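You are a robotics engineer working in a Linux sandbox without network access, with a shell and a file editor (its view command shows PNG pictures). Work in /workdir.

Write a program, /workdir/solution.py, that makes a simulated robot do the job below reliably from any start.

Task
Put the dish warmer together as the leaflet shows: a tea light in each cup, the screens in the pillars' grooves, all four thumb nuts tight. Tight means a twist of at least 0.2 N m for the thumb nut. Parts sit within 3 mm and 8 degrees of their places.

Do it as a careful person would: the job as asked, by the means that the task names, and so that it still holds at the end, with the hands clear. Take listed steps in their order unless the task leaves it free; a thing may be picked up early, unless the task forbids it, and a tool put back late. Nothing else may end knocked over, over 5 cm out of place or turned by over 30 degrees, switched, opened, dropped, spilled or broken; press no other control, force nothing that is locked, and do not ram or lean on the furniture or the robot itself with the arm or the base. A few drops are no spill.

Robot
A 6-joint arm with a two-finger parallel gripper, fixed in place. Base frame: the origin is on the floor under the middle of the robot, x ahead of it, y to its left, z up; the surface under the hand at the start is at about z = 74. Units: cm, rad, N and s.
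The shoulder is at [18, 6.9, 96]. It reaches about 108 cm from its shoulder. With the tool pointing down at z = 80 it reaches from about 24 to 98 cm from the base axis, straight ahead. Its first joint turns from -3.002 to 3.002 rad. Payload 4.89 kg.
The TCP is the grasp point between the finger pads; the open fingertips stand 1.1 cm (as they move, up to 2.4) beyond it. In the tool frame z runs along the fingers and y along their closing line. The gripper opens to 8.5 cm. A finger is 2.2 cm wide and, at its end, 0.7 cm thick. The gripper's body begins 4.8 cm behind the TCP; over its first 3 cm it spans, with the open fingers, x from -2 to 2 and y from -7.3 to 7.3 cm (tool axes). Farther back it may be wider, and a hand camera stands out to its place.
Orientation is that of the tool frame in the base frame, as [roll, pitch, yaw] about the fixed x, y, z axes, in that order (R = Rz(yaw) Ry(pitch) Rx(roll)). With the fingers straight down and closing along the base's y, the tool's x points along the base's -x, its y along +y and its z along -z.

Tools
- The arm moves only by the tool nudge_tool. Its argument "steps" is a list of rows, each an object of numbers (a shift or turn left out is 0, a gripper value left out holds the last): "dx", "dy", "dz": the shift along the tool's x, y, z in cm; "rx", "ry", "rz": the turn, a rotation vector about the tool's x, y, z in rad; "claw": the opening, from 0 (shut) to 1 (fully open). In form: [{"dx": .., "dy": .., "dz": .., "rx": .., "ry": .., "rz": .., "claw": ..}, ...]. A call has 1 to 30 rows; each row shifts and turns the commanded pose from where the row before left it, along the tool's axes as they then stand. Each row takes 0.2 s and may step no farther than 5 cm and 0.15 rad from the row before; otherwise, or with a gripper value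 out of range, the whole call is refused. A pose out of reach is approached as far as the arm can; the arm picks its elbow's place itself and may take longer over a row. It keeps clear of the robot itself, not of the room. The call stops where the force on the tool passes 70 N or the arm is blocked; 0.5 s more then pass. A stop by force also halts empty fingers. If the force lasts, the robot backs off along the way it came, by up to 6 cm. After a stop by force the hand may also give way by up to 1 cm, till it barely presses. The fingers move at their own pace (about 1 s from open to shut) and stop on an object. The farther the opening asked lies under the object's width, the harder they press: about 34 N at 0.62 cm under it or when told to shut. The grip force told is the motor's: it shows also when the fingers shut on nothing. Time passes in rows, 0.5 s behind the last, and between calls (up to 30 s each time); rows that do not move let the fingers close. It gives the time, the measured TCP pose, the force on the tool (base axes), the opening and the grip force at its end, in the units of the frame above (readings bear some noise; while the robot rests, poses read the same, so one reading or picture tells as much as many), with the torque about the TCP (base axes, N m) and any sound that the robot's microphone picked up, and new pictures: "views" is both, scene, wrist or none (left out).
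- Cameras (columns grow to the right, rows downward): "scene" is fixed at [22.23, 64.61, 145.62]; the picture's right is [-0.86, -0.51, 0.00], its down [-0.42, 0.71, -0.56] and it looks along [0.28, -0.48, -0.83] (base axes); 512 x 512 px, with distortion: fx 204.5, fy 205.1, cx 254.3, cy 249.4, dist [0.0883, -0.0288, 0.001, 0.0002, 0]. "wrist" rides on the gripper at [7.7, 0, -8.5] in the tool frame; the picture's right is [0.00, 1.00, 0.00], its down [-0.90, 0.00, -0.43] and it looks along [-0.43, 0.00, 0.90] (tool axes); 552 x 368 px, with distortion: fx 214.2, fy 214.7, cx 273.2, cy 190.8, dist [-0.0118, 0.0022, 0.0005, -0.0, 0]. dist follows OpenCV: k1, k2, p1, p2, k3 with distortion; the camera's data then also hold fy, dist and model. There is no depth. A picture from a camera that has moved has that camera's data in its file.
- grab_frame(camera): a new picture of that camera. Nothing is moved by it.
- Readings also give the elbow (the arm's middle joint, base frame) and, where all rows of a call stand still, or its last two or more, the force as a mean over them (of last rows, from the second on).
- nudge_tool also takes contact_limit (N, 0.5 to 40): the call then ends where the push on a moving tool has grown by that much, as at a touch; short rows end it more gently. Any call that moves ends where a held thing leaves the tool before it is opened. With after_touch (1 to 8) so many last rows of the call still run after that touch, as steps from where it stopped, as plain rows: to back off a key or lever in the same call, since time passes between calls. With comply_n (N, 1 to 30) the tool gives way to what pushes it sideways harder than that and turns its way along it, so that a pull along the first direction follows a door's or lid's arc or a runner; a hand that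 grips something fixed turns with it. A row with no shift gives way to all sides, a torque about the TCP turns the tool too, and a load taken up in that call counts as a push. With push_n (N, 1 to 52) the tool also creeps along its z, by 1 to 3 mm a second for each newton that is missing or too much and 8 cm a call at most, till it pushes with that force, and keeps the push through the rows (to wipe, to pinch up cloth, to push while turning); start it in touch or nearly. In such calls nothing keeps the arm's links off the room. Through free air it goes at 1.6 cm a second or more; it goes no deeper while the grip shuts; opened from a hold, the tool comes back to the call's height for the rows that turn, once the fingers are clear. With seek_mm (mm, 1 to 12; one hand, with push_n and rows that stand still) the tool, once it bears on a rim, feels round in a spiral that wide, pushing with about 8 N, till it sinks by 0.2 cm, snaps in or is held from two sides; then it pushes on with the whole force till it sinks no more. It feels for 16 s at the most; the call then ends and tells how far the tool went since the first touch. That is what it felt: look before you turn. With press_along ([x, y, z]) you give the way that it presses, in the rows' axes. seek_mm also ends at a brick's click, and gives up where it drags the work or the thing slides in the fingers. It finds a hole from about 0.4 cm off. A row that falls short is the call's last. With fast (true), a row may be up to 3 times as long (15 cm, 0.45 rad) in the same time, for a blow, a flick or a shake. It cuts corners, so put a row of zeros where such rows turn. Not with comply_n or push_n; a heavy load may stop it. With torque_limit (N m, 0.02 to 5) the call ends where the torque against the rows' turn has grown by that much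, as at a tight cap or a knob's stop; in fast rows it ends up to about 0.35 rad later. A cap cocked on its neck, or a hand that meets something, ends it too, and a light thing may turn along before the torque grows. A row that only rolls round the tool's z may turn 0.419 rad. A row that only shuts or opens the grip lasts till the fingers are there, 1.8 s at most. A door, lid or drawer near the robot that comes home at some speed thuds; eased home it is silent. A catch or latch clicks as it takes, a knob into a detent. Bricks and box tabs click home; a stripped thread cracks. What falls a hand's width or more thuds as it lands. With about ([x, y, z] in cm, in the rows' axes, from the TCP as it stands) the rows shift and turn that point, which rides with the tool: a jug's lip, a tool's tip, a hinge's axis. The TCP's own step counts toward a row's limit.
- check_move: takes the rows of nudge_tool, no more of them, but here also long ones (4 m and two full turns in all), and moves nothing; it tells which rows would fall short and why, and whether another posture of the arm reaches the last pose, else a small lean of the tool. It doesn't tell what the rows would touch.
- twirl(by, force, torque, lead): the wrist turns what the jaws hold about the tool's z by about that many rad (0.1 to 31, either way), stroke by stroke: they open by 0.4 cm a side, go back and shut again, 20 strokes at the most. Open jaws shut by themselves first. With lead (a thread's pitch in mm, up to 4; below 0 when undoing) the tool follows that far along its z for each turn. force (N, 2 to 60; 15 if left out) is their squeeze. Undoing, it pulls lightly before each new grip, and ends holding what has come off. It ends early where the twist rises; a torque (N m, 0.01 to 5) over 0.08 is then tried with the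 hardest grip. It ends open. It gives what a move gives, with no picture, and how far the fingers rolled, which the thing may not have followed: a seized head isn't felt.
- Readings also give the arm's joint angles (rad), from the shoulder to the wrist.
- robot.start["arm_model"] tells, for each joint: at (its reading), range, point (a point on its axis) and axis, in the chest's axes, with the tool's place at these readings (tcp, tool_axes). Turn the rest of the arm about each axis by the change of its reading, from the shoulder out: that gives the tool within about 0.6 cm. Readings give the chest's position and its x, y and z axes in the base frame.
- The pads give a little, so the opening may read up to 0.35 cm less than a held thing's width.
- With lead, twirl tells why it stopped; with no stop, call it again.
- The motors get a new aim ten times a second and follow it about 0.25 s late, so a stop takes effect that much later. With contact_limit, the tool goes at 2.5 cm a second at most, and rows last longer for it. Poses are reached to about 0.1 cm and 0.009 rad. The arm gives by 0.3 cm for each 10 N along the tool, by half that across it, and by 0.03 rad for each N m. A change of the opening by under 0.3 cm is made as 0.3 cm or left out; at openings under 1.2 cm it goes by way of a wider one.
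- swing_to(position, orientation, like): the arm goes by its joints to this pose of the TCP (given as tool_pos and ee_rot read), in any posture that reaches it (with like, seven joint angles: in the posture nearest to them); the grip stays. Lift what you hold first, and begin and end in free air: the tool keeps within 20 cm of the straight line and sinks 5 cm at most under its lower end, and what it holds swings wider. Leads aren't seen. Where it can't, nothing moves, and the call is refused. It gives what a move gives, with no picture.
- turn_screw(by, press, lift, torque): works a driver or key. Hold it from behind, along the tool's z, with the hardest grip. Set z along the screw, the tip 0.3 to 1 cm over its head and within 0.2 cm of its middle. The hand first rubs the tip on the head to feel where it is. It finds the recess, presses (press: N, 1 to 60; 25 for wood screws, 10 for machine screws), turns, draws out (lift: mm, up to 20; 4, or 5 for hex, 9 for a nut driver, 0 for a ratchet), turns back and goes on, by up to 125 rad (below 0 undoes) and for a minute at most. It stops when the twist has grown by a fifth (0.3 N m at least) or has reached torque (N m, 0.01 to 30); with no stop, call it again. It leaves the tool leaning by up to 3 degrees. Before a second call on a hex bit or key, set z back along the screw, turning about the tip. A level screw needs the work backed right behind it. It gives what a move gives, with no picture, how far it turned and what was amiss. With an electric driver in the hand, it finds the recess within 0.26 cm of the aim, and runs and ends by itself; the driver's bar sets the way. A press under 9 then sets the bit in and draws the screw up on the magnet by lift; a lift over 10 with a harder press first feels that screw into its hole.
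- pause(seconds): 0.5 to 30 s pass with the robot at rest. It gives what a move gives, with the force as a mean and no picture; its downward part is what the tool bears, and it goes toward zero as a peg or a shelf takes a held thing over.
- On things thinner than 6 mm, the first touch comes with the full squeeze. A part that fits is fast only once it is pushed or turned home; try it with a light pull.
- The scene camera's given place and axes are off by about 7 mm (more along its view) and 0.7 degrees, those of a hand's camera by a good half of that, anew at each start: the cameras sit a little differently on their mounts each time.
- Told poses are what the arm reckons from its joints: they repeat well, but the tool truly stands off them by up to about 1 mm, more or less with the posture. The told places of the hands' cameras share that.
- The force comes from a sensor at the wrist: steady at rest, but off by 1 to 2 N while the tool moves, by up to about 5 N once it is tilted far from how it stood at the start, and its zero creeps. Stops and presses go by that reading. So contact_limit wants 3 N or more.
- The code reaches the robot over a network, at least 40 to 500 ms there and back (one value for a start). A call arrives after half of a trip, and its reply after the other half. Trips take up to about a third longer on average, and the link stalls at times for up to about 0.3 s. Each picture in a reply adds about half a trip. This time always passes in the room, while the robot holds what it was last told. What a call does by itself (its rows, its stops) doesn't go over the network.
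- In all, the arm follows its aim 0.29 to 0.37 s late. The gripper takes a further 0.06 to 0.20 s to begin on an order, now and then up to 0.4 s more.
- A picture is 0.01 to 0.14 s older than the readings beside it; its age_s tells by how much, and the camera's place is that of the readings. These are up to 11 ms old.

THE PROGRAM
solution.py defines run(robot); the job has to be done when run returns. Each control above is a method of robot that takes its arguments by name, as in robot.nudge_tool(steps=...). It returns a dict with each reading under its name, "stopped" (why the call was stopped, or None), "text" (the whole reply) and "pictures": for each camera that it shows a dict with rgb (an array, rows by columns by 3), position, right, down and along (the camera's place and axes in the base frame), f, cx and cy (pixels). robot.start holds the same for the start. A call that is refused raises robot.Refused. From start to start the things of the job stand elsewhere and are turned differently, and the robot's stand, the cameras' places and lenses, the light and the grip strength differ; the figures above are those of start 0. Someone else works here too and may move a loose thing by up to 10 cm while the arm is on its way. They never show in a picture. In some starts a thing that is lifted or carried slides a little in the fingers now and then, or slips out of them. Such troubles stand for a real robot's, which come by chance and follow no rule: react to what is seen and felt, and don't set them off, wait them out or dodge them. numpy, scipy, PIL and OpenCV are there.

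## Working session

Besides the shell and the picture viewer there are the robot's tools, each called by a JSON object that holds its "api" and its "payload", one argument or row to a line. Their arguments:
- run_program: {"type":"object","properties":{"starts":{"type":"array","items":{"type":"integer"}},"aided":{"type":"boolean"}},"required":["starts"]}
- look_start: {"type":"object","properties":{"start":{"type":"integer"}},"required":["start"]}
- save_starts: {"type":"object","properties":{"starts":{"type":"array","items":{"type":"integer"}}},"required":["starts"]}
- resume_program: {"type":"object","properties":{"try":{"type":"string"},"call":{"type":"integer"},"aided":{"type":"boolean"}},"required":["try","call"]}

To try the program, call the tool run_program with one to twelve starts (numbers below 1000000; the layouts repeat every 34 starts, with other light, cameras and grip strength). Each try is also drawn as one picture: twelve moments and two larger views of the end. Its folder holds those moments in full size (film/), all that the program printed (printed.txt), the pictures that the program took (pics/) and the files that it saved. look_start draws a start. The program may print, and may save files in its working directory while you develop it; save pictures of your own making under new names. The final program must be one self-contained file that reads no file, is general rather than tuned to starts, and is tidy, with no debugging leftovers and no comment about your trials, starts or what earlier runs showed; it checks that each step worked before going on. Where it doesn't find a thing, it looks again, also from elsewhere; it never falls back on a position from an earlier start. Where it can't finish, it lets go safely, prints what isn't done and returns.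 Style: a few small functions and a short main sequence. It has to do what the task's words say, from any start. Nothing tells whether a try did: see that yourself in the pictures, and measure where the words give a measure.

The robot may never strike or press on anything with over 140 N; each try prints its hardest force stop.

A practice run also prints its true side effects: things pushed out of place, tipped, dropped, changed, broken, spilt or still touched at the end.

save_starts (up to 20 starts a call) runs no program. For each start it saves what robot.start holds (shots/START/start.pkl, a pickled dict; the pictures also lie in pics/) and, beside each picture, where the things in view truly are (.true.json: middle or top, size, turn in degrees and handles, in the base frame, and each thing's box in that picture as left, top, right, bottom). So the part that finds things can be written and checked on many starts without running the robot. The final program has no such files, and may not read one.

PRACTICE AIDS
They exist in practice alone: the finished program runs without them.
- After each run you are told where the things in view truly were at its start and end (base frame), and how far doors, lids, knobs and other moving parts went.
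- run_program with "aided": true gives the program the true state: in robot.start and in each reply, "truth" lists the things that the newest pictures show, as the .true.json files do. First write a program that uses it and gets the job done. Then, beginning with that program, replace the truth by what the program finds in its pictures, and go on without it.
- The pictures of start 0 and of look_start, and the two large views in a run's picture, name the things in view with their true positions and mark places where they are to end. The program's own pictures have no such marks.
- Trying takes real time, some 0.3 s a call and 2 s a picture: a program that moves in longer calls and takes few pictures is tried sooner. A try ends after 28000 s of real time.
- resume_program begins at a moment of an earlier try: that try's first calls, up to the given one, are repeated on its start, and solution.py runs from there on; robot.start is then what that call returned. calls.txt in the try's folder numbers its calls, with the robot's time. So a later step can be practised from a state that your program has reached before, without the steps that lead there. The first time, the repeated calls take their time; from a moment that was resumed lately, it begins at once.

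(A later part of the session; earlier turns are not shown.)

```bash
cd /workdir; cat dev/src/g_hand.py
```

```text
# ---------------------------------------------------------------- taking and putting down

ANY_LEAN = ALL_ROUND
OPEN_BY, RELEASE_BY = 1.7, 1.1


def pinch_pose(kind, pinch, lean):
    """The tool in the part's frame, leaning about its closing line."""
    x, y, tips, yaw, width = pinch
    half = min(kind.middle[2], tips + 0.5)
    tip = (x, y, half + (tips - half) * math.cos(lean)) + math.sin(lean) * heading(yaw)
    return hand_pose(tip, yaw, lean * heading(yaw)) @ pose((0, 0, -tip_depth(width)))


def backed(tool):
    """The tool drawn back along itself, as far as the reach allows."""
    ways = [tool @ pose((0, 0, -back)) for back in (7, 5.5, 4)]
    return next((way for way in ways if reachable(way)), ways[-1])


def grips(bench, thing, goals, pinches, leans):
    """The ways to grip the thing so that the hand stays off the table here and at one of the goals."""
    def level(tool):
        return tool[2, 2] < -0.5 and abs(tool[2, 1]) < 0.2
    floors = [carry(place, thing.kind.points)[:, 2].min() for place in (thing.pose, *goals)]
    for pinch, lean in itertools.product(pinches, leans):
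        start, fingers = pinch_pose(thing.kind, pinch, lean), hand_boxes(pinch[4])
        if not (level(thing.pose @ start) and reachable(thing.pose @ start)):
            continue
        for goal, floor in zip(goals, floors[1:]):
            hold = start
            if level(goal @ hold):
                for place, under in ((thing.pose, floors[0]), (goal, floor)):
                    lift = max(0, under + min(0.25, pinch[2]) - lowest(place @ hold, fingers))
                    hold = inverse(place) @ raised(place @ hold, lift)
                if math.dist(hold[:3, 3], start[:3, 3]) < (1.5 if thing.kind.large else 0.9):
                    yield thing.pose @ hold, goal @ hold, pinch[4]


def best_grip(bench, thing, goals, pinches, leans):
    """The tool's pose at the thing and at a goal, and the width there, with the most room.
    After each trouble it favours another side."""
    cloud, rooms = bench.cloud(thing), {}

    def room(tool, opening, above):
        key = (tool.round(2).tobytes(), opening)
        if key not in rooms:
            ways = raised(tool, above), raised(tool, 3), backed(tool)
            rooms[key] = min(clearance(way, hand_boxes(opening), cloud) for way in ways)
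        return rooms[key]

    def effort(grip):
        here, there, width = grip
        return (sum(8 * math.acos(min(1, -tool[2, 2])) ** 2 + 0.1 * posture(tool)[1] ** 2 for tool in (here, there))
                + 0.15 * abs(posture(here)[1] - posture(bench.arm.tool)[1]) + width / 2
                + 0.3 * bench.troubles * math.cos(posture(here)[1] + 2.4 * bench.troubles)
                + 0.1 * math.dist(carry(there, (7.7, 0, 0))[:2], bench.base.middle[:2]))

    best, most = None, 0.1
    for grip in sorted(grips(bench, thing, goals, pinches, leans), key=effort):
        free = min(room(grip[0], grip[2] + OPEN_BY, 0), room(grip[1], grip[2] + RELEASE_BY, 1.0), 1.0)
        if free > most + 0.02:
            best, most = grip, free
        if most == 1.0:
            break
    return best


def take(bench, thing, goals, pinches, leans=(0,)):
    """Looks at the thing from close by and grips it. Returns the goal that this grip suits, or
    None where no grip suits any, or the closer look shows the thing to lie another way up."""
    arm, name, up = bench.arm, thing.kind.name, thing.up
    for looks in range(6):
        grip = best_grip(bench, thing, goals, pinches, leans)
        if grip is None or thing.up @ up < 0.7:
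            return None
        here, there, width = grip
        if looks and apart(backed(here), arm.tool) < 1.5 and np.linalg.norm(turn_of(here @ inverse(arm.tool))) < 0.15:
            break
        notice(bench, bench.travel(backed(here), width + OPEN_BY), thing)
        if thing not in bench.things:
            raise Trouble(f"the {name} is not where it was seen")
    else:
        raise Trouble(f"the looks at the {name} do not agree")
    arm.move(backed(here), width + OPEN_BY)
    if arm.move(here, step=1.5, touch=6) and math.dist(arm.tool[:3, 3], here[:3, 3]) > 0.3:
        raise Trouble(f"the fingers met something over the {name}")
    arm.fingers(width - 0.4 if thing.kind is TEA else 0, look=True)
    if abs(arm.opening - width) > 0.35:
        if not thing.kind.large:
            bench.forget(thing)
        raise Trouble(f"the fingers shut to {arm.opening:.1f} cm on the {name}")
    return there @ inverse(here) @ thing.pose if hold(bench, thing, here) else None


def hold(bench, thing, aim):
    """Sees how the thing sits in the fingers that shut on it at aim. Lets go if it is the other way up."""
    bench.held, bench.grip, thing.held = thing, inverse(aim) @ thing.pose, True
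    bench.grip[2, 3] += (inverse(bench.arm.tool) @ aim)[2, 3]
    view = bench.view()
    if thing.kind is SCREEN:
        check_screen(bench, view)
    elif thing.kind in bench.strayed and not thing.kind.large and wrong_way_up(thing, view):
        let_go(bench)
        thing.pose = thing.turned_over().pose
    else:
        fit_held(bench, view, (0.15, 0.08, 0.02, 0, 0, 0.01))
    if bench.base.gap(thing.middle) > 0:
        thing.home = thing.pose
    return thing.held


def fit_held(bench, view, doubt):
    frame = view.tool.copy()
    frame[:3, 3] = carry(view.tool, (0, 0, tip_depth(bench.arm.opening) - 0.7))
    fit(bench.held, [view], frame, doubt, reaches=(4, 2, 1.5))
    bench.grip = inverse(view.tool) @ bench.held.pose


def check_held(bench, view):
    """Sees whether the part has slid down in the fingers, and where it is now."""
    thing, before = bench.held, bench.held.pose
    slides = [x * view.tool[:3, 0] - z * UP for x in (0, -0.1, 0.1) for z in np.arange(-0.1, 1.2, 0.1)]
    sweep(thing, view, np.array(slides))
    doubt = (0.12, 0.05, 0.15, 0, 0.04, 0.01)
    if np.linalg.norm(view.project(thing.middle) - view.project(carry(before, thing.kind.middle))) < 1.5:
        thing.pose, doubt = before, (0.04, 0.04, 0.02, 0, 0.003, 0.004)
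    fit_held(bench, view, doubt)
    if support(thing, view)[0] < 0.3:
        raise Trouble(f"the {thing.kind.name} does not show in the fingers")


def check_screen(bench, view):
    """Sees how far along a level screen is held, by where its top stops standing out from both sides."""
    screen, along = bench.held, np.arange(7.5, 11.9, 0.02)
    fit_held(bench, view, (0, 0.05, 0, 0, 0, 0.004))
    way = np.sign(screen.pose[:3, 0] @ view.tool[:3, 0])
    lines = carry(screen.pose, [[(way * x, y, SCREEN.size[2]) for x in along] for y in (-0.3, 0, 0.3)])
    left, top, right = sample(view.light, view.project(lines)) ** 0.45
    ridge = np.minimum(np.linalg.norm(top - left, axis=1), np.linalg.norm(top - right, axis=1))
    end = along[np.argmax(np.cumsum(ridge - 0.5 * np.median(ridge[50:130])))]
    bench.grip = bench.grip @ pose((way * (end - SCREEN.size[0] / 2), 0, 0))
    screen.pose = view.tool @ bench.grip
    if support(screen, view)[0] < 0.3:
        raise Trouble("the screen does not show in the fingers")


def let_go(bench):
    bench.release()
    bench.arm.fingers(bench.arm.opening + RELEASE_BY)
    bench.arm.move(backed(bench.arm.aim), step=2, look=True)


def put_down(bench, goal):
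    """Sets the held part down by touch, however it sits in the fingers."""
    tool, thing = goal @ inverse(bench.grip), bench.held
    bench.travel(raised(tool, 6))
    for _ in range(3):
        bench.arm.move(raised(tool, -0.6), step=1, touch=8 if thing.kind is SCREEN else 4)
        if bench.arm.tool[2, 3] < tool[2, 3] + 0.5:
            break
    let_go(bench)
    thing.pose = goal


def free_places(bench, thing):
    """Places on bare table in easy reach, the near and roomy ones first."""
    bare = cv2.erode(cv2.morphologyEx(np.uint8(bench.bare > 0.7), cv2.MORPH_CLOSE, np.ones((7, 7))), np.ones((15, 15)))
    cells = GROUND[(bare > 0) & (bench.table() > 18) & (abs(np.linalg.norm(GROUND - SHOULDER, axis=2) - 65) < 18)]
    room = np.min([other.gap(cells) for other in bench.others(thing)], axis=0) - thing.kind.size.max() / 2
    return cells[np.argsort(np.linalg.norm(cells - thing.middle, axis=1) - 8 * np.minimum(room, 9))]


def fetch(bench, thing):
    """Sets a small part down at a free place: upright if one grip can do that, else on its edge,
    which is half way there, else as it lies."""
    kind, up, place = thing.kind, thing.up, free_places(bench, thing)[0]
    standing = [np.eye(4)] + [Rest(kind, FLIPPED).pose] * (kind is PILLAR)
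    on_edge = [Rest(kind, ON_EDGE).pose @ pose(turn=spin * UP) for spin in ALL_ROUND[:12] if up[2] < -0.5]
    as_it_lies = [shifted(thing.pose, -thing.middle * (1, 1, 0) - thing.floor * UP)]
    bench.mirages.append(Thing(kind, thing.pose))
    for rests in (standing, on_edge, as_it_lies):
        goal = take(bench, thing, [upright(*place, yaw) @ rest for yaw in ALL_ROUND[::3] for rest in rests], kind.pinches, ANY_LEAN)
        if goal is not None:
            bench.mirages.pop()
            put_down(bench, goal)
            bench.forget(thing)
            return look_below(bench)
        if thing.up @ up < 0.7:
            return bench.mirages.pop()
    bench.forget(thing)


def drag(bench, thing, farthest, force, near_enough):
    """Draws a large part over the table, by the shortest clear way after which it is near_enough."""
    cloud = bench.cloud(thing)
    cloud = cloud[cloud[:, 2] < TABLE + thing.kind.size[2]]
    inward = azimuth(thing.middle) + math.pi
    ways = [length * heading(inward + turn) for length in np.linspace(0, farthest, 10)[1:]
            for turn in sorted(np.linspace(-1.2, 1.2, 13), key=abs)]
    wanted = min(2.0, 0.9 * thing.gap(cloud).min())
    for way in ways:
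        if near_enough(shifted(thing.pose, way)) and all(
                thing.gap(cloud - share * way).min() >= wanted for share in np.linspace(0.1, 1, 10)):
            pinches, leans = [*thing.kind.pinches, *thing.kind.handles], np.arange(-6, 7) * math.pi / 18
            if take(bench, thing, [shifted(thing.pose, way)], pinches, leans) is None:
                raise Trouble(f"there is no room to grip the {thing.kind.name}")
            bench.arm.move(shifted(bench.arm.aim, way), step=1, touch=force)
            let_go(bench)
            thing.pose = upright(*thing.pose[:2, 3], TABLE, yaw_of(thing.pose))
            return
    raise Trouble(f"there is no clear way to draw the {thing.kind.name} nearer")
```

```bash
cd /workdir; cat dev/src/h_job.py
```

```text
# ---------------------------------------------------------------- putting parts on the base

TRIES, MOST_STEPS = 8, 70


def fit_base(bench, views, span=1.2, turns=(0, -0.04, 0.04)):
    """Finds the base's exact place, and with it that of the parts on it."""
    base, before = bench.base, bench.base.pose
    others = bench.others(base)
    if support(base, views[0], others)[0] < 0.5:
        sweep(base, views[0], level_shifts(base, views[0], span), turns, others)
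    fit(base, views, base.pose, (0.15, 0.15, 0, 0, 0, 0.01), others)
    if max(support(base, view, others)[0] for view in views) < 0.5:
        base.pose = before
        raise Trouble("the base is not where it was seen")


def bring(bench, seat, entry):
    """Carries the held part over its seat, and measures both from there."""
    def hover():
        return raised(bench.base.pose @ seat @ inverse(bench.grip), entry + 2.5)
    bench.arm.move(raised(bench.arm.aim, 3), step=1.5)
    height = CARRY_HEIGHT + 4 + hover()[2, 3] - lowest(hover(), bench.boxes(8))
    views = []
    for tool in (*over(bench, bench.base.middle, yaw_and_lean(hover())[0], height), hover()):
        views.insert(0, bench.travel(tool))
        if bench.held.kind is not SCREEN:
            check_held(bench, views[0])
        fit_base(bench, views)
    bench.arm.dial(hover(), 0.003 if bench.held.kind.large else 0.01)
    return bench.base.pose @ seat


def height_over(bench, goal):
    return (bench.arm.tool @ bench.grip)[2, 3] - goal[2, 3]


def lower(bench, goal, height, touch=None):
    """Shifts the held part to so far over goal, without turning it."""
    arm = bench.arm
    place = goal[:3, 3] + height * UP - (arm.tool @ bench.grip)[:3, 3] + arm.tool[:3, 3]
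    return arm.move(shifted(arm.aim, place - arm.aim[:3, 3]), step=1 if touch else 2, touch=touch)


def nearby(goal, steps):
    """Poses round goal, the nearest first, so many steps off in its x, y and yaw."""
    grid = np.unique(np.array(list(itertools.product(range(-2, 3), repeat=3))) * np.sign(steps), axis=0)
    return [goal @ upright(x, y, 0, yaw) for x, y, yaw in np.array(sorted(grid, key=np.linalg.norm)[:33]) * steps]


def aim_at(bench, place, height):
    if bench.held.kind.large:
        bench.arm.dial(raised(place @ inverse(bench.grip), height), 0.003)
    lower(bench, place, height)


def feel_in(bench, goal, entry, depth, enough=0.27):
    """Tries the part at goal and round it until it sinks by depth, or at least enough, past the height entry."""
    for place in nearby(goal, (0.12, 0.12, 0.007 * bench.held.kind.large)):
        aim_at(bench, place, entry + 0.5)
        if not lower(bench, place, entry - depth, touch=4) or height_over(bench, goal) < entry - enough:
            return place
        lower(bench, place, entry + 0.5)
    raise Trouble(f"the {bench.held.kind.name} does not go into its place")


def press_home(bench, place):
    for force in (5, 8, 12, 12, 12):
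        lower(bench, place, -0.5, touch=force)
        if height_over(bench, place) < 0.35:
            return
    raise Trouble(f"the {bench.held.kind.name} sticks {height_over(bench, place):.1f} cm over its seat")


def put_cup(bench, seat):
    press_home(bench, feel_in(bench, bring(bench, seat, RING_HEIGHT), RING_HEIGHT, 0.6))


def put_tea(bench, seat):
    rim_height = 1.5 - CUP_FLOOR
    feel_in(bench, bring(bench, seat, rim_height), rim_height, 0.6)


def put_on_rods(bench, seat):
    entry = ROD_TOP - seat[2, 3]
    press_home(bench, feel_in(bench, bring(bench, seat, entry), entry, 0.8))


def level_screen(bench, goal):
    """Presses the held screen on the plate between cups and pillars, which sets it level in the fingers."""
    beside = shifted(goal, 1.75 * goal[:3, 1] * np.sign(goal[:3, 1] @ (bench.base.middle - goal[:3, 3])))
    lower(bench, beside, PILLAR_HEIGHT + 2)
    if not lower(bench, beside, -1, touch=9) or height_over(bench, goal) > 1.5:
        raise Trouble("the screen does not meet the plate")
    now = bench.arm.tool @ bench.grip
    bench.grip = inverse(bench.arm.tool) @ upright(*now[:2, 3], goal[2, 3], yaw_of(now))
    bench.arm.move(raised(bench.arm.aim, PILLAR_HEIGHT + 0.8), step=2, look=True)
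    check_screen(bench, bench.view())


def put_screen(bench, seat):
    """One end alone on a pillar only tilts the screen in the fingers, with a slight push and a twist."""
    goal = bring(bench, seat, PILLAR_HEIGHT)
    level_screen(bench, goal)
    for place in nearby(goal, (0.12, 0.08, 0.006))[:11]:
        aim_at(bench, place, PILLAR_HEIGHT + 0.6)
        idle = bench.arm.load
        blocked = lower(bench, place, PILLAR_HEIGHT - 0.7, touch=4)
        push, twist = np.split(bench.arm.load - idle, 2)
        if not blocked and push[2] + 10 * abs(twist @ goal[:3, 1]) < 2.7:
            return press_home(bench, place)
        lower(bench, place, PILLAR_HEIGHT + 2)
        level_screen(bench, goal)
    raise Trouble("the screen does not go into its grooves")


def put_nut(bench, seat):
    """Screws the nut down. Fingers that slip on it before the first twist is reached try a lesser one."""
    entry = ROD_TOP - seat[2, 3]
    if apart(bench.held.pose, bench.base.pose @ seat) > 0.4:
        goal = feel_in(bench, bring(bench, seat, entry), entry, 0.8, 0.37)
        if height_over(bench, goal) < 0.5:
            raise Trouble("the thumb nut does not meet the thread")
    bench.release()
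    for torque in [0.3] * 6 + [0.24] * 4:
        why = bench.arm.read(bench.robot.twirl(by=20, lead=THREAD_PITCH, torque=torque))["stopped"]
        bench.arm.lose_aim()
        if why and "torque asked" in why:
            return
        if why and "nothing" in why:
            break
    raise Trouble("the thumb nut does not screw down tight")


def side_views(bench, thing):
    """Clear poses over the thing, turned well away from the hand's present one."""
    yaw = yaw_and_lean(bench.arm.tool)[0]
    height = max(bench.arm.tool[2, 3], TABLE + CARRY_HEIGHT + 3) + 6 * thing.kind.large
    tools = [hand_pose((*thing.middle[:2], height) + 2 * heading(yaw + turn), yaw + turn) for turn in (1.3, -1.3, 2.2, -2.2)]
    tools = [tool for tool in tools if clearance(tool, hand_boxes(FULL_OPENING), bench.cloud()) > 1.5]
    return sorted(tools, key=lambda tool: math.dist(carry(tool, (7.7, 0, 0)), bench.base.middle) + abs(posture(tool)[1]))


def sits_right(bench, thing, seat, views):
    """Measures where on the base the part is, and tells whether that is its seat."""
    fit_base(bench, views)
    thing.pose, others = bench.base.pose @ seat, bench.others(thing)
    if thing.kind is SCREEN:
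        doubt = (0, 0.1, 0, 0, 0, 0.01)
    else:
        doubt = (0.2, 0.2, 0.2, 0.04, 0.04, 0.1 * (thing.kind.period > 0))
        sweep(thing, views[-1], level_shifts(thing, views[-1], 0.4), (0,), others)
    fit(thing, views, thing.pose, doubt, others)
    off = inverse(bench.base.pose @ seat) @ thing.pose
    return (max(support(thing, view, others)[0] for view in views) > 0.45
            and np.linalg.norm(off[:2, 3]) < 0.3 and abs(off[2, 3]) < 0.3 and np.linalg.norm(turn_of(off)) < 0.09)


def check_seat(bench, thing, seat):
    """Looks at the part from two sides, and notes where on the base it sits."""
    thing.pose, first = bench.base.pose @ seat, bench.view()
    for tool in side_views(bench, thing) + [bench.arm.aim]:
        if sits_right(bench, thing, seat, [first, bench.travel(tool, FULL_OPENING)]):
            found, play = inverse(bench.base.pose) @ thing.pose, 0.06 if thing.kind is PILLAR else 0.2
            thing.seat = upright(*np.clip(found[:2, 3], seat[:2, 3] - play, seat[:2, 3] + play), seat[2, 3], yaw_of(found))
            thing.pose = bench.base.pose @ thing.seat
            return bench.base.riders.append(thing)
    raise Trouble(f"the {thing.kind.name} does not show in its place")


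def pick_out(bench, kind):
    """The loose parts of this kind, those on the base and the near ones first; looks for missing ones."""
    for _ in survey(bench) if bench.missing(kind) else ():
        if not bench.missing(kind):
            break
    if not bench.loose(kind):
        bench.mirages = []
        raise Trouble(f"no {kind.name} was found")
    return sorted(bench.loose(kind), key=lambda thing: (bench.base.gap(thing.middle) > 0, math.dist(thing.middle, SHOULDER)))


def install(bench, kind, seat, put):
    """Takes a part of this kind, if need be after setting it right or nearer, and puts it in its seat."""
    seats = [seat @ pose(turn=turn * UP) for turn in np.arange(0, 6.2, kind.period or math.pi / 12)]
    leans = (0, 0.17, -0.17, 0.35, -0.35) if kind is SCREEN else (0,)
    for _ in range(10):
        things, goals = pick_out(bench, kind), [bench.base.pose @ seat for seat in seats]
        for thing in things:
            goal = take(bench, thing, goals, kind.pinches, leans) if thing in bench.things else None
            if goal is not None:
                seat = min(seats, key=lambda seat: np.linalg.norm(turn_of(bench.base.pose @ seat @ inverse(goal))))
                put(bench, seat)
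                let_go(bench)
                return check_seat(bench, thing, seat)
        thing = pick_out(bench, kind)[0]
        if kind is GRATE:
            drag(bench, thing, 27, 10, lambda place: math.dist(place[:2, 3], SHOULDER[:2]) < 87)
        elif kind is not SCREEN:
            fetch(bench, thing)
    raise Trouble(f"the {kind.name} cannot be gripped")


def farthest_rod(base_pose):
    return max(math.dist(carry(base_pose, (*rod, 0))[:2], SHOULDER[:2]) for rod in RODS)


def draw_base_in(bench):
    """Draws the base nearer by its middle cup, so that the hand can stand upright over every rod."""
    drag(bench, bench.base, 7, 22, lambda place: farthest_rod(place) < 88.7)
    fit_base(bench, [bench.view()])


def seats(bench):
    """Every part's seat on the base and the way to put it there, in the order of the leaflet."""
    for x in RINGS:
        yield CUP, upright(x, 0, PLATE_TOP), put_cup
    for cup in bench.seated(CUP):
        yield TEA, upright(*cup.seat[:2, 3], PLATE_TOP + CUP_FLOOR), put_tea
    for x, y in RODS:
        yield PILLAR, upright(x, y, PLATE_TOP, math.pi * (x > 0)), put_on_rods
    for side in (1, -1):
        one, other = (carry(p.seat, (1.3, 0, 0)) for p in bench.seated(PILLAR) if p.seat[1, 3] * side > 0)
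        yield SCREEN, upright(*(one + other) / 2, math.atan((one - other)[1] / (one - other)[0])), put_screen
    yield GRATE, upright(0, 0, PLATE_TOP + PILLAR_HEIGHT), put_on_rods
    for x, y in RODS:
        yield NUT, upright(x, y, PLATE_TOP + PILLAR_HEIGHT + RAIL), put_nut


def next_step(bench):
    if not bench.calibrated:
        return get_bearings,
    for kind, seat, put in seats(bench):
        if all(apart(thing.seat, seat) > 1 for thing in bench.seated(kind)):
            if kind is PILLAR and farthest_rod(bench.base.pose) > 89.3 and not bench.seated(PILLAR):
                return draw_base_in,
            return install, kind, seat, put


def free_hand(bench, trouble):
    arm, thing = bench.arm, bench.held
    if thing and "left the tool" in str(trouble):
        bench.release()
        if thing.kind is not BASE:
            bench.forget(thing)
        bench.robot.pause(seconds=3)
    if bench.held and thing.kind is not BASE:
        arm.move(raised(arm.aim, max(0.5, TABLE + CARRY_HEIGHT - lowest(arm.aim, bench.boxes(arm.opening)))))
        put_down(bench, thing.home)
    else:
        let_go(bench)


def check_pillars(bench):
    """Gives a pillar up as loose where it has been turned on its rod."""
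    for pillar in bench.seated(PILLAR):
        if all(screen.gap(pillar.middle) > 2 for screen in bench.seated(SCREEN)) and not bench.seated(GRATE):
            for tool in over(bench, pillar.middle, azimuth(pillar.middle), 16):
                view, before, others = bench.travel(tool, FULL_OPENING), pillar.pose, bench.others(pillar)
                score = settle(pillar, view, 0.8, np.arange(0, 2 * math.pi, 0.07), others)[0]
                if score > 0.6 and abs(wrap(yaw_of(pillar.pose) - yaw_of(before))) > 0.1:
                    pillar.seat = None
                    bench.base.riders.remove(pillar)
                else:
                    pillar.pose = before


def look_again(bench):
    """Looks from high above at where the hand is, and at the base."""
    look_below(bench)
    if bench.calibrated:
        for tool in over(bench, bench.base.middle, azimuth(bench.base.middle), 27):
            fit_base(bench, [bench.travel(tool, FULL_OPENING)], 11, np.arange(-0.6, 0.6, 0.04))
        check_pillars(bench)


def recover(bench, trouble):
    """Frees the hand and looks round, as often as that takes or is allowed."""
    while bench.troubles < TRIES + 2:
        print(f"Trouble: {trouble}.")
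        bench.troubles += 1
        try:
            free_hand(bench, trouble)
            return look_again(bench)
        except (Trouble, bench.robot.Refused) as error:
            trouble = error


def run(robot):
    bench = Bench(robot)
    for _ in range(MOST_STEPS):
        step = next_step(bench)
        if step is None or bench.troubles >= TRIES:
            break
        try:
            step[0](bench, *step[1:])
            bench.troubles = 0
        except (Trouble, robot.Refused) as trouble:
            recover(bench, trouble)
    seated = [thing.kind for thing in bench.things if thing.seat is not None]
    left = [f"{kind.count - seated.count(kind)} x {kind.name}" for kind in KINDS[1:] if seated.count(kind) < kind.count]
    print("Not in place: " + ", ".join(left) if left else "The dish warmer is put together.")
```

```bash
cd /workdir; ls runs | tail -30 | tr '\n' ' '; echo; cat dev/hooks.py; cat dev/chaos.py; cat dev/build.sh
```

```text
020_start0 020_start1 020_start3 020_start4 021_start0 021_start1 021_start2 021_start4 021_start5 021_start6 021_start7 021_start8 022_start0 022_start1 022_start10 022_start11 022_start12 022_start2 022_start5 022_start7 022_start8 022_start9 023_start2 023_start7 024_start2 024_start8 025_start8 025_start9 026_start10 026_start8 


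# ================================================================ development only
import pickle as _pk, time as _time, builtins as _bi, traceback as _tb
class Spy:
    def __init__(s, robot):
        s._r = robot; s.start = robot.start; s.Refused = robot.Refused; s.last = robot.start; s.n = 0; s.log = []; s.bench = None; s.truth = []
        s._keep(robot.start, 'start', {})
    def _keep(s, o, name, kw):
        if 'tool_pos' in o: s.last = o
        if o.get('truth'): s.truth = o['truth']
        e = {k: v for k, v in o.items() if k not in ('pictures', 'arm_model')}; e.update(n=s.n, call=name, kw=kw)
        e['stack'] = [f.name for f in _tb.extract_stack()[:-2] if f.name in globals() and f.name not in ('run', '_run')]
        if o.get('pictures') and 'wrist' in o['pictures']:
            e['pic'] = {k: v for k, v in o['pictures']['wrist'].items() if k != 'rgb'}
            e['state'] = {k: s.last[k] for k in ('tool_pos', 'ee_rot', 'gripper_width', 'clock')}
            e['png'] = cv2.imencode('.png', o['pictures']['wrist']['rgb'])[1]
            if s.bench: e['world'] = world(s.bench)
        s.log.append(e)
    def __getattr__(s, name):
        f = getattr(s._r, name)
        def call(**kw):
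            o = f(**kw); s.n += 1; s._keep(o, name, kw); return o
        return call
def world(b):
    return dict(things=[(t.kind.name, t.pose.copy(), t.seat, t.held) for t in b.things], mount=b.mount, grip=b.grip, homes=[t.home for t in b.things], strayed=[k.name for k in b.strayed])
SPY = None
_LINES = []
def print(*a):
    line = f'[{SPY.n}] ' + ' '.join(map(str, a)); _LINES.append(line)
    if not str(a[0]).startswith(' '): _bi.print(line)
_init = Bench.__init__
def _spy_init(self, robot):
    _init(self, robot); SPY.bench = self
Bench.__init__ = _spy_init
_lower = lower
def lower(bench, goal, height, touch=None):
    r = _lower(bench, goal, height, touch)
    if touch: print('    lower', bench.held.kind.name, round(height, 2), '->', round(height_over(bench, goal), 2), r, bench.arm.reply['contact_force'], bench.arm.reply['ft_torque'])
    return r
_check_held = check_held
def check_held(bench, view):
    g = bench.grip.copy()
    try: _check_held(bench, view)
    finally: print('    held', (bench.grip[:3, 3] - g[:3, 3]).round(2), turn_of(bench.grip @ inverse(g)).round(3), np.round(support(bench.held, view), 2), 'at', bench.grip[:3, 3].round(2))
_check_screen = check_screen
def check_screen(bench, view):
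    g = bench.grip.copy()
    try: _check_screen(bench, view)
    finally: print('    screen', (bench.grip[:3, 3] - g[:3, 3]).round(2), turn_of(bench.grip @ inverse(g)).round(3), np.round(support(bench.held, view), 2), 'at', bench.grip[:3, 3].round(2))
_fetch = fetch
def fetch(bench, thing):
    print('fetch', thing.kind.name, thing.middle.round(1), 'up', thing.pose[2, :3].round(1)); _fetch(bench, thing)
_fit_base = fit_base
def fit_base(bench, views, *a):
    g = bench.base.pose.copy()
    try: _fit_base(bench, views, *a)
    finally: d = inverse(g) @ bench.base.pose; print('    base', d[:2, 3].round(2), round(yaw_of(d), 4), np.round(support(bench.base, views[0], bench.others(bench.base)), 2))
_sits = sits_right
def sits_right(bench, thing, seat, views):
    r = _sits(bench, thing, seat, views); off = inverse(bench.base.pose @ seat) @ thing.pose
    print('  seat', thing.kind.name, r, off[:3, 3].round(2), turn_of(off).round(3), round(max(support(thing, v, bench.others(thing))[0] for v in views), 2))
    return r
_free_hand = free_hand
def free_hand(bench, trouble):
    thing = bench.held; at = bench.arm.tool[:3, 3].copy(); st = SPY.log[-1]['stack']
    try: _free_hand(bench, trouble)
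    finally:
        if 'left the tool' in str(trouble) and thing:
            SPY.grab_frame(camera='scene')
            nm = {'cup': 'candle cup', 'pillar': 'grooved pillar', 'screen': 'wind screen', 'grate': 'top grate', 'base': 'warmer base'}.get(thing.kind.name, thing.kind.name)
            T = sorted([t for t in SPY.truth if t['name'] == nm], key=lambda t: math.dist(t['centre'][:2], at[:2]))[:2]
            print('DROP', nm, st[-4:], 'tool', at.round(1), 'from', thing.home[:2, 3].round(1), 'on base', carry(inverse(bench.base.pose), at).round(1), [(t['centre'], t['tilt']) for t in T])
def restore(bench, blob):
    import zlib, base64
    w = _pk.loads(zlib.decompress(base64.b64decode(blob))); names = {k.name: k for k in (*KINDS, RACK, LEAFLET)}
    bench.mount, bench.grip, bench.calibrated = w['mount'], w['grip'], True
    bench.seen, bench.bare, bench.white = (w[k].astype(np.float32) / 4 for k in ('seen', 'bare', 'white'))
    for n, p, seat, held in w['things']:
        t = Thing(names[n], p); t.seat, t.held = seat, held; bench.things.append(t)
        if held: bench.held = t; t.pose = bench.arm.tool @ bench.grip
    for t, p in zip(bench.things, w.get('homes', [])): t.home = p
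    bench.strayed = {names[n] for n in w.get('strayed', [])}
    bench.base.riders = [t for t in bench.things if t.seat is not None]
_run = run
def run(robot):
    global SPY
    SPY = Spy(robot); t = _time.process_time()
    try:
        _run(SPY)
    finally:
        b = SPY.bench
        _pk.dump(SPY.log, open('log.pkl', 'wb')); _pk.dump(dict(world(b), seen=b.seen, bare=b.bare, white=b.white), open('state.pkl', 'wb'))
        _bi.print('cpu', round(_time.process_time() - t), 'seated', len(b.base.riders) if b.of(BASE) else 0); open('lines.txt', 'w').write('\n'.join(_LINES) + '\n')

# ---- development only: parts are dropped on purpose, to exercise the recovery
CHAOS = {'tea light': 0.5, 'pillar': 0.5, 'thumb nut': 1}
_rng = None; _dropped = set()
_bring = bring
def bring(bench, seat, entry):
    global _rng
    if _rng is None: _rng = np.random.default_rng(int(abs(bench.base.middle[0]) * 100) + SEED)
    key = (bench.held.kind.name, len(bench.base.riders))
    if key not in _dropped and _rng.random() < CHAOS.get(key[0], 0):
        _dropped.add(key); arm = bench.arm; yaw = yaw_and_lean(arm.aim)[0]
        arm.move(raised(arm.aim, 3), step=1.5)
        for _ in range(20):
            tilt = _rng.uniform(-1, 1) * (0.25 if bench.held.kind.large else 0.7)
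            t = hand_pose(arm.aim[:3, 3] + _rng.uniform(5, 9) * UP, yaw, tilt * heading(yaw))
            if clearance(t, bench.boxes(arm.opening), bench.cloud()) > 0.5: break
        arm.move(t); arm.fingers(arm.opening + 0.8)
        raise Trouble('the held thing left the tool (test)')
    return _bring(bench, seat, entry)
_put_down = put_down
def put_down(bench, goal):
    k = bench.held.kind; _put_down(bench, goal)
    nm = {'cup': 'candle cup', 'pillar': 'grooved pillar', 'screen': 'wind screen', 'grate': 'top grate'}.get(k.name, k.name)
    T = sorted([t for t in SPY.truth if t['name'] == nm], key=lambda t: math.dist(t['centre'][:2], goal[:2, 3]))[:1]
    print('put down', k.name, carry(goal, k.middle).round(1), 'tilt', round(math.degrees(math.acos(np.clip(goal[2, 2], -1, 1)))), [(t['centre'], t['tilt']) for t in T])
SEED = 0
#!/bin/sh
cd /workdir; cat dev/src/*.py dev/hooks.py > solution.py; python -c "import solution"; rm -rf __pycache__
```

```bash
cd /workdir; wc runs/026_start10/lines.txt; awk 'length>0' runs/026_start10/lines.txt | cut -c1-170 | tail -120
```

```text
  198  2444 13928 runs/026_start10/lines.txt
[302]     held [ 0.02 -0.05  0.  ] [-0.     0.001  0.001] [0.86 0.78] at [ 0.01 -0.02  5.67]
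[302]     base [ 0. -0.] -0.0 [0.85 0.62]
[303]     held [ 0.03  0.02 -0.  ] [-0.     0.001  0.001] [0.84 0.78] at [0.04 0.   5.66]
[303]     base [0.01 0.01] 0.0005 [0.71 0.54]
[306]     lower pillar 7.1 -> 7.07 False [1.0, 0.3, -0.8] [-0.07, 0.12, 0.02]
[307]     lower pillar -0.5 -> -0.0 True [0.7, 0.4, -0.1] [-0.07, 0.12, 0.01]
[310]     base [-0.01  0.  ] -0.0008 [0.77 0.47]
[310]   seat pillar True [-0.07 -0.02 -0.03] [-0.01   0.009  0.003] 0.73
[318]     held [-0.01  0.01  0.01] [-0.    -0.003  0.   ] [0.87 0.67] at [-0.11  0.35  5.76]
[318]     base [0.01 0.01] 0.0 [0.79 1.  ]
[319]     held [-0.05 -0.01 -0.01] [-0.    -0.001  0.   ] [0.95 0.66] at [-0.16  0.34  5.75]
[319]     base [-0.01 -0.01] -0.0002 [0.73 0.94]
[322]     lower pillar 7.1 -> 7.12 False [1.0, 0.4, -0.6] [-0.08, 0.12, 0.02]
[323]     lower pillar -0.5 -> -0.03 True [1.3, 0.4, -0.1] [-0.1, 0.12, 0.02]
[326]     base [-0.02 -0.  ] 0.0007 [0.75 0.76]
[326]   seat pillar True [-0.02  0.03 -0.  ] [ 0.013  0.001 -0.011] 0.72
[335]     held [-0.02  0.    0.01] [-0.    -0.002 -0.002] [0.92 0.78] at [-0.05 -0.    5.67]
[335]     base [0.04 0.02] -0.0008 [0.82 0.61]
[336]     held [-0.03  0.02 -0.  ] [-0. -0. -0.] [0.82 0.78] at [-0.07  0.02  5.66]
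[336]     base [-0.02  0.  ] -0.0008 [0.68 0.55]
[339]     lower pillar 7.1 -> 7.07 False [1.1, 0.5, -1.0] [-0.09, 0.15, 0.02]
[340]     lower pillar -0.5 -> -0.0 True [0.9, 0.2, 0.6] [-0.09, 0.1, 0.0]
[343]     base [0.03 0.01] -0.0015 [0.69 0.46]
[343]   seat pillar True [0.01 0.06 0.05] [ 0.013  0.001 -0.001] 0.78
[351]     held [0.02 0.03 0.01] [-0.    -0.001  0.001] [0.89 0.78] at [-0.01  0.02  5.76]
[351]     base [-0.01 -0.03] 0.0025 [0.8 0.6]
[352]     held [-0.01 -0.01  0.  ] [ 0.    -0.     0.002] [0.78 0.78] at [-0.02  0.01  5.76]
[352]     base [0.01 0.01] -0.0004 [0.78 0.54]
[355]     lower pillar 7.1 -> 7.85 True [0.7, 0.5, -0.1] [-0.15, 0.16, 0.01]
[358]     lower pillar 7.1 -> 7.11 False [1.0, 0.3, -0.9] [-0.06, 0.14, 0.01]
[359]     lower pillar -0.5 -> -0.04 True [0.9, 0.7, 0.1] [-0.1, 0.19, 0.01]
[362]     base [-0.01  0.02] 0.0011 [0.84 0.46]
[362]   seat pillar True [-0.11 -0.04 -0.03] [0.002 0.008 0.01 ] 0.78
[367]     screen [-0.12 -0.02  0.  ] [-0.    -0.     0.003] [0.63 0.44] at [-2.12 -0.02  5.68]
[370]     base [-0.   -0.04] -0.0006 [0.78 0.69]
[371]     base [0.02 0.  ] -0.0001 [0.7 0.6]
[374]     lower screen -1 -> -0.03 True [0.9, 0.9, 0.3] [-0.19, 0.13, 0.01]
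[375]     screen [ 0.1  -0.01 -0.  ] [-0.    -0.    -0.004] [0.91 0.43] at [-2.02 -0.03  5.65]
[378]     lower screen 5.5 -> 5.5 False [1.3, 0.4, -1.0] [-0.11, 0.14, 0.0]
[379]     lower screen -0.5 -> -0.01 True [1.0, 0.6, 0.1] [-0.14, 0.12, 0.0]
[382]     base [-0.    0.01] 0.0005 [0.71 0.68]
[382]   seat screen True [-0.    0.03  0.  ] [0.    0.    0.003] 0.85
[387]     screen [-0.1  -0.01  0.  ] [-0.    -0.     0.001] [0.71 0.44] at [-2.1  -0.01  5.61]
[390]     base [-0.02 -0.01] -0.0004 [0.77 0.71]
[391]     base [-0.01 -0.  ] -0.0003 [0.72 0.55]
[394]     lower screen -1 -> 0.0 True [1.1, 0.7, 0.1] [-0.15, 0.18, 0.03]
[395]     screen [ 0.06 -0.03 -0.  ] [-0.     0.    -0.002] [0.88 0.44] at [-2.04 -0.04  5.61]
[398]     lower screen 5.5 -> 5.5 False [1.2, 0.9, -1.0] [-0.17, 0.16, 0.03]
[399]     lower screen -0.5 -> -0.03 True [0.9, 0.2, 0.3] [-0.09, 0.14, 0.02]
[402]     base [-0. -0.] -0.0003 [0.64 0.66]
[402]   seat screen True [ 0.   -0.01  0.  ] [0.    0.    0.002] 0.86
[410]     held [-0.01 -0.01  0.02] [ 0.     0.001 -0.001] [0.87 0.64] at [-0.07 -0.03  2.99]
[410]     base [-0. -0.] 0.001 [0.63 0.52]
[411]     held [-0.01  0.   -0.03] [ 0.     0.001 -0.001] [0.86 0.63] at [-0.07 -0.03  2.95]
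[411]     base [ 0.03 -0.04] 0.0014 [0.66 0.22]
[415]     lower grate 0.9 -> 0.85 False [1.3, -0.4, -4.8] [-0.1, 0.15, 0.03]
[416]     lower grate -0.5 -> 0.08 True [0.7, 0.0, -3.8] [0.02, 0.12, 0.0]
[419]     base [-0.02  0.04] -0.003 [0.78 0.51]
[419]   seat grate True [ 0.08 -0.02  0.02] [-0.003 -0.     0.002] 0.76
[427] Trouble: the held thing left the tool (test).
[431] DROP thumb nut ['install', 'put_nut', 'bring'] tool [ 47.1 -15.9  87.8] from [ 47.2 -16. ] on base [-43.2   6.1  13.8] [([37.2, -5.9, 74.7], 0), ([70.5, -11.4, 74.7
[433]     base [0.   0.02] 0.0011 [0.76 1.  ]
[441]     held [ 0.04 -0.01  0.01] [-0. -0. -0.] [0.88 0.76] at [ 0.04 -0.01  2.87]
[441]     base [-0.   -0.01] -0.0016 [0.74 0.61]
[442]     held [-0.02 -0.02 -0.01] [ 0. -0. -0.] [0.9  0.74] at [ 0.02 -0.03  2.86]
[442]     base [ 0.01 -0.01] 0.0002 [0.76 0.54]
[445]     lower thumb nut 0.4 -> 0.78 True [1.6, 0.5, 0.2] [-0.08, 0.22, 0.04]
[451]     base [-0.01 -0.02] 0.0016 [0.77 0.57]
[451]   seat thumb nut True [ 0.   -0.02  0.1 ] [-0.002  0.003  0.   ] 0.84
[459] Trouble: the held thing left the tool (test).
[463] DROP thumb nut ['install', 'put_nut', 'bring'] tool [65.2 -8.  86.5] from [65.2 -8.1] on base [-32.3 -10.2  12.5] [([70.5, -11.4, 74.7], 0), ([37.2, -5.9, 74.7], 0)
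[465]     base [-0.    0.03] -0.0 [0.75 0.99]
[473]     held [ 0.03 -0.04  0.  ] [ 0.    -0.001  0.   ] [0.86 0.74] at [-0.02 -0.05  2.86]
[473]     base [-0.02 -0.  ] -0.0008 [0.79 0.8 ]
[474]     held [-0.02  0.01 -0.01] [ 0.    -0.001 -0.   ] [0.86 0.74] at [-0.04 -0.04  2.85]
[474]     base [ 0.01 -0.  ] -0.0004 [0.83 0.54]
[477]     lower thumb nut 0.4 -> 0.72 True [0.9, 0.4, 0.3] [-0.08, 0.16, 0.04]
[483]     base [ 0.01 -0.02] 0.0012 [0.74 0.7 ]
[483]   seat thumb nut True [-0.   -0.03  0.02] [-0.011 -0.006  0.   ] 0.88
[483] fetch thumb nut [37.2 -5.8 74.8] up [0. 0. 1.]
[492] put down thumb nut [47.  -7.  74.8] tilt 0 [([47.0, -6.8, 74.7], 0)]
[500] Trouble: the held thing left the tool (test).
[504] DROP thumb nut ['install', 'put_nut', 'bring'] tool [47.  -6.8 85.9] from [47.1 -6.9] on base [-34.3   7.9  11.9] [([40.3, 14.0, 74.7], 180), ([68.0, 36.0, 82.6], 0
[506]     base [0.01 0.03] -0.0004 [0.76 1.  ]
[510] fetch thumb nut [40.5 14.7 74.8] up [ 0.  0. -1.]
[515] Trouble: the fingers shut to 0.0 cm on the thumb nut.
[519]     base [-0. -0.] -0.0003 [0.77 1.  ]
[525] fetch thumb nut [39.6 15.4 74.8] up [ 0.  0. -1.]
[536] put down thumb nut [42.6 21.5 75.3] tilt 90 [([42.6, 21.5, 75.3], 90)]
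[537] fetch thumb nut [42.6 21.5 75.3] up [-1.  0.  0.]
[547] put down thumb nut [41.9 22.  75.3] tilt 90 [([41.9, 22.0, 75.3], 90)]
[598] fetch thumb nut [62.1 -9.3 75.3] up [-1.  0.  0.]
[607] put down thumb nut [61.9 -9.  74.8] tilt 0 [([41.9, 22.0, 75.3], 90)]
[640] fetch thumb nut [42.2 22.2 74.8] up [0. 0. 1.]
[642] fetch thumb nut [42.2 22.2 75.3] up [-1.  0.  0.]
[650] put down thumb nut [41.9 23.1 75.3] tilt 90 [([42.4, 23.0, 75.3], 90)]
[688] fetch thumb nut [42.3 23.  74.8] up [0. 0. 1.]
[690] Trouble: the thumb nut is not where it was seen.
[694]     base [-0.   -0.02] -0.0001 [0.79 1.  ]
[744] fetch thumb nut [61.5 -8.2 74.8] up [ 0.  0. -1.]
[749] Trouble: the fingers shut to 0.0 cm on the thumb nut.
[753]     base [-0.01  0.01] 0.0002 [0.76 0.99]
[803] fetch thumb nut [64.3 -7.2 74.8] up [ 0.  0. -1.]
[808] Trouble: the fingers shut to 0.0 cm on the thumb nut.
[812]     base [ 0.02 -0.  ] -0.0002 [0.77 1.  ]
[852] fetch thumb nut [42.3 23.  74.8] up [0. 0. 1.]
[854] Trouble: the thumb nut is not where it was seen.
[858]     base [0.02 0.  ] 0.0002 [0.77 1.  ]
[908] fetch thumb nut [62.9 -6.9 74.8] up [ 0.  0. -1.]
[917] put down thumb nut [63.6 -7.5 75.3] tilt 90 [([42.4, 23.0, 75.3], 90)]
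[943] fetch thumb nut [63.3 -7.9 74.8] up [0. 0. 1.]
[945] fetch thumb nut [63.6 -8.1 75.3] up [-1.  0.  0.]
[953] put down thumb nut [64.  -8.  74.7] tilt 0 [([42.4, 23.0, 75.3], 90)]
[955] fetch thumb nut [64.1 -8.  74.8] up [ 0.  0. -1.]
[963] put down thumb nut [64.6 -8.5 75.3] tilt 90 [([42.4, 23.0, 75.3], 90)]
[987] Trouble: the thumb nut is not where it was seen.
[991]     base [-0.04  0.  ] 0.0002 [0.77 0.99]
[1016] Trouble: no thumb nut was found.
[1020]     base [-0.02  0.  ] -0.0004 [0.77 1.  ]
[1020] Not in place: 2 x thumb nut
```

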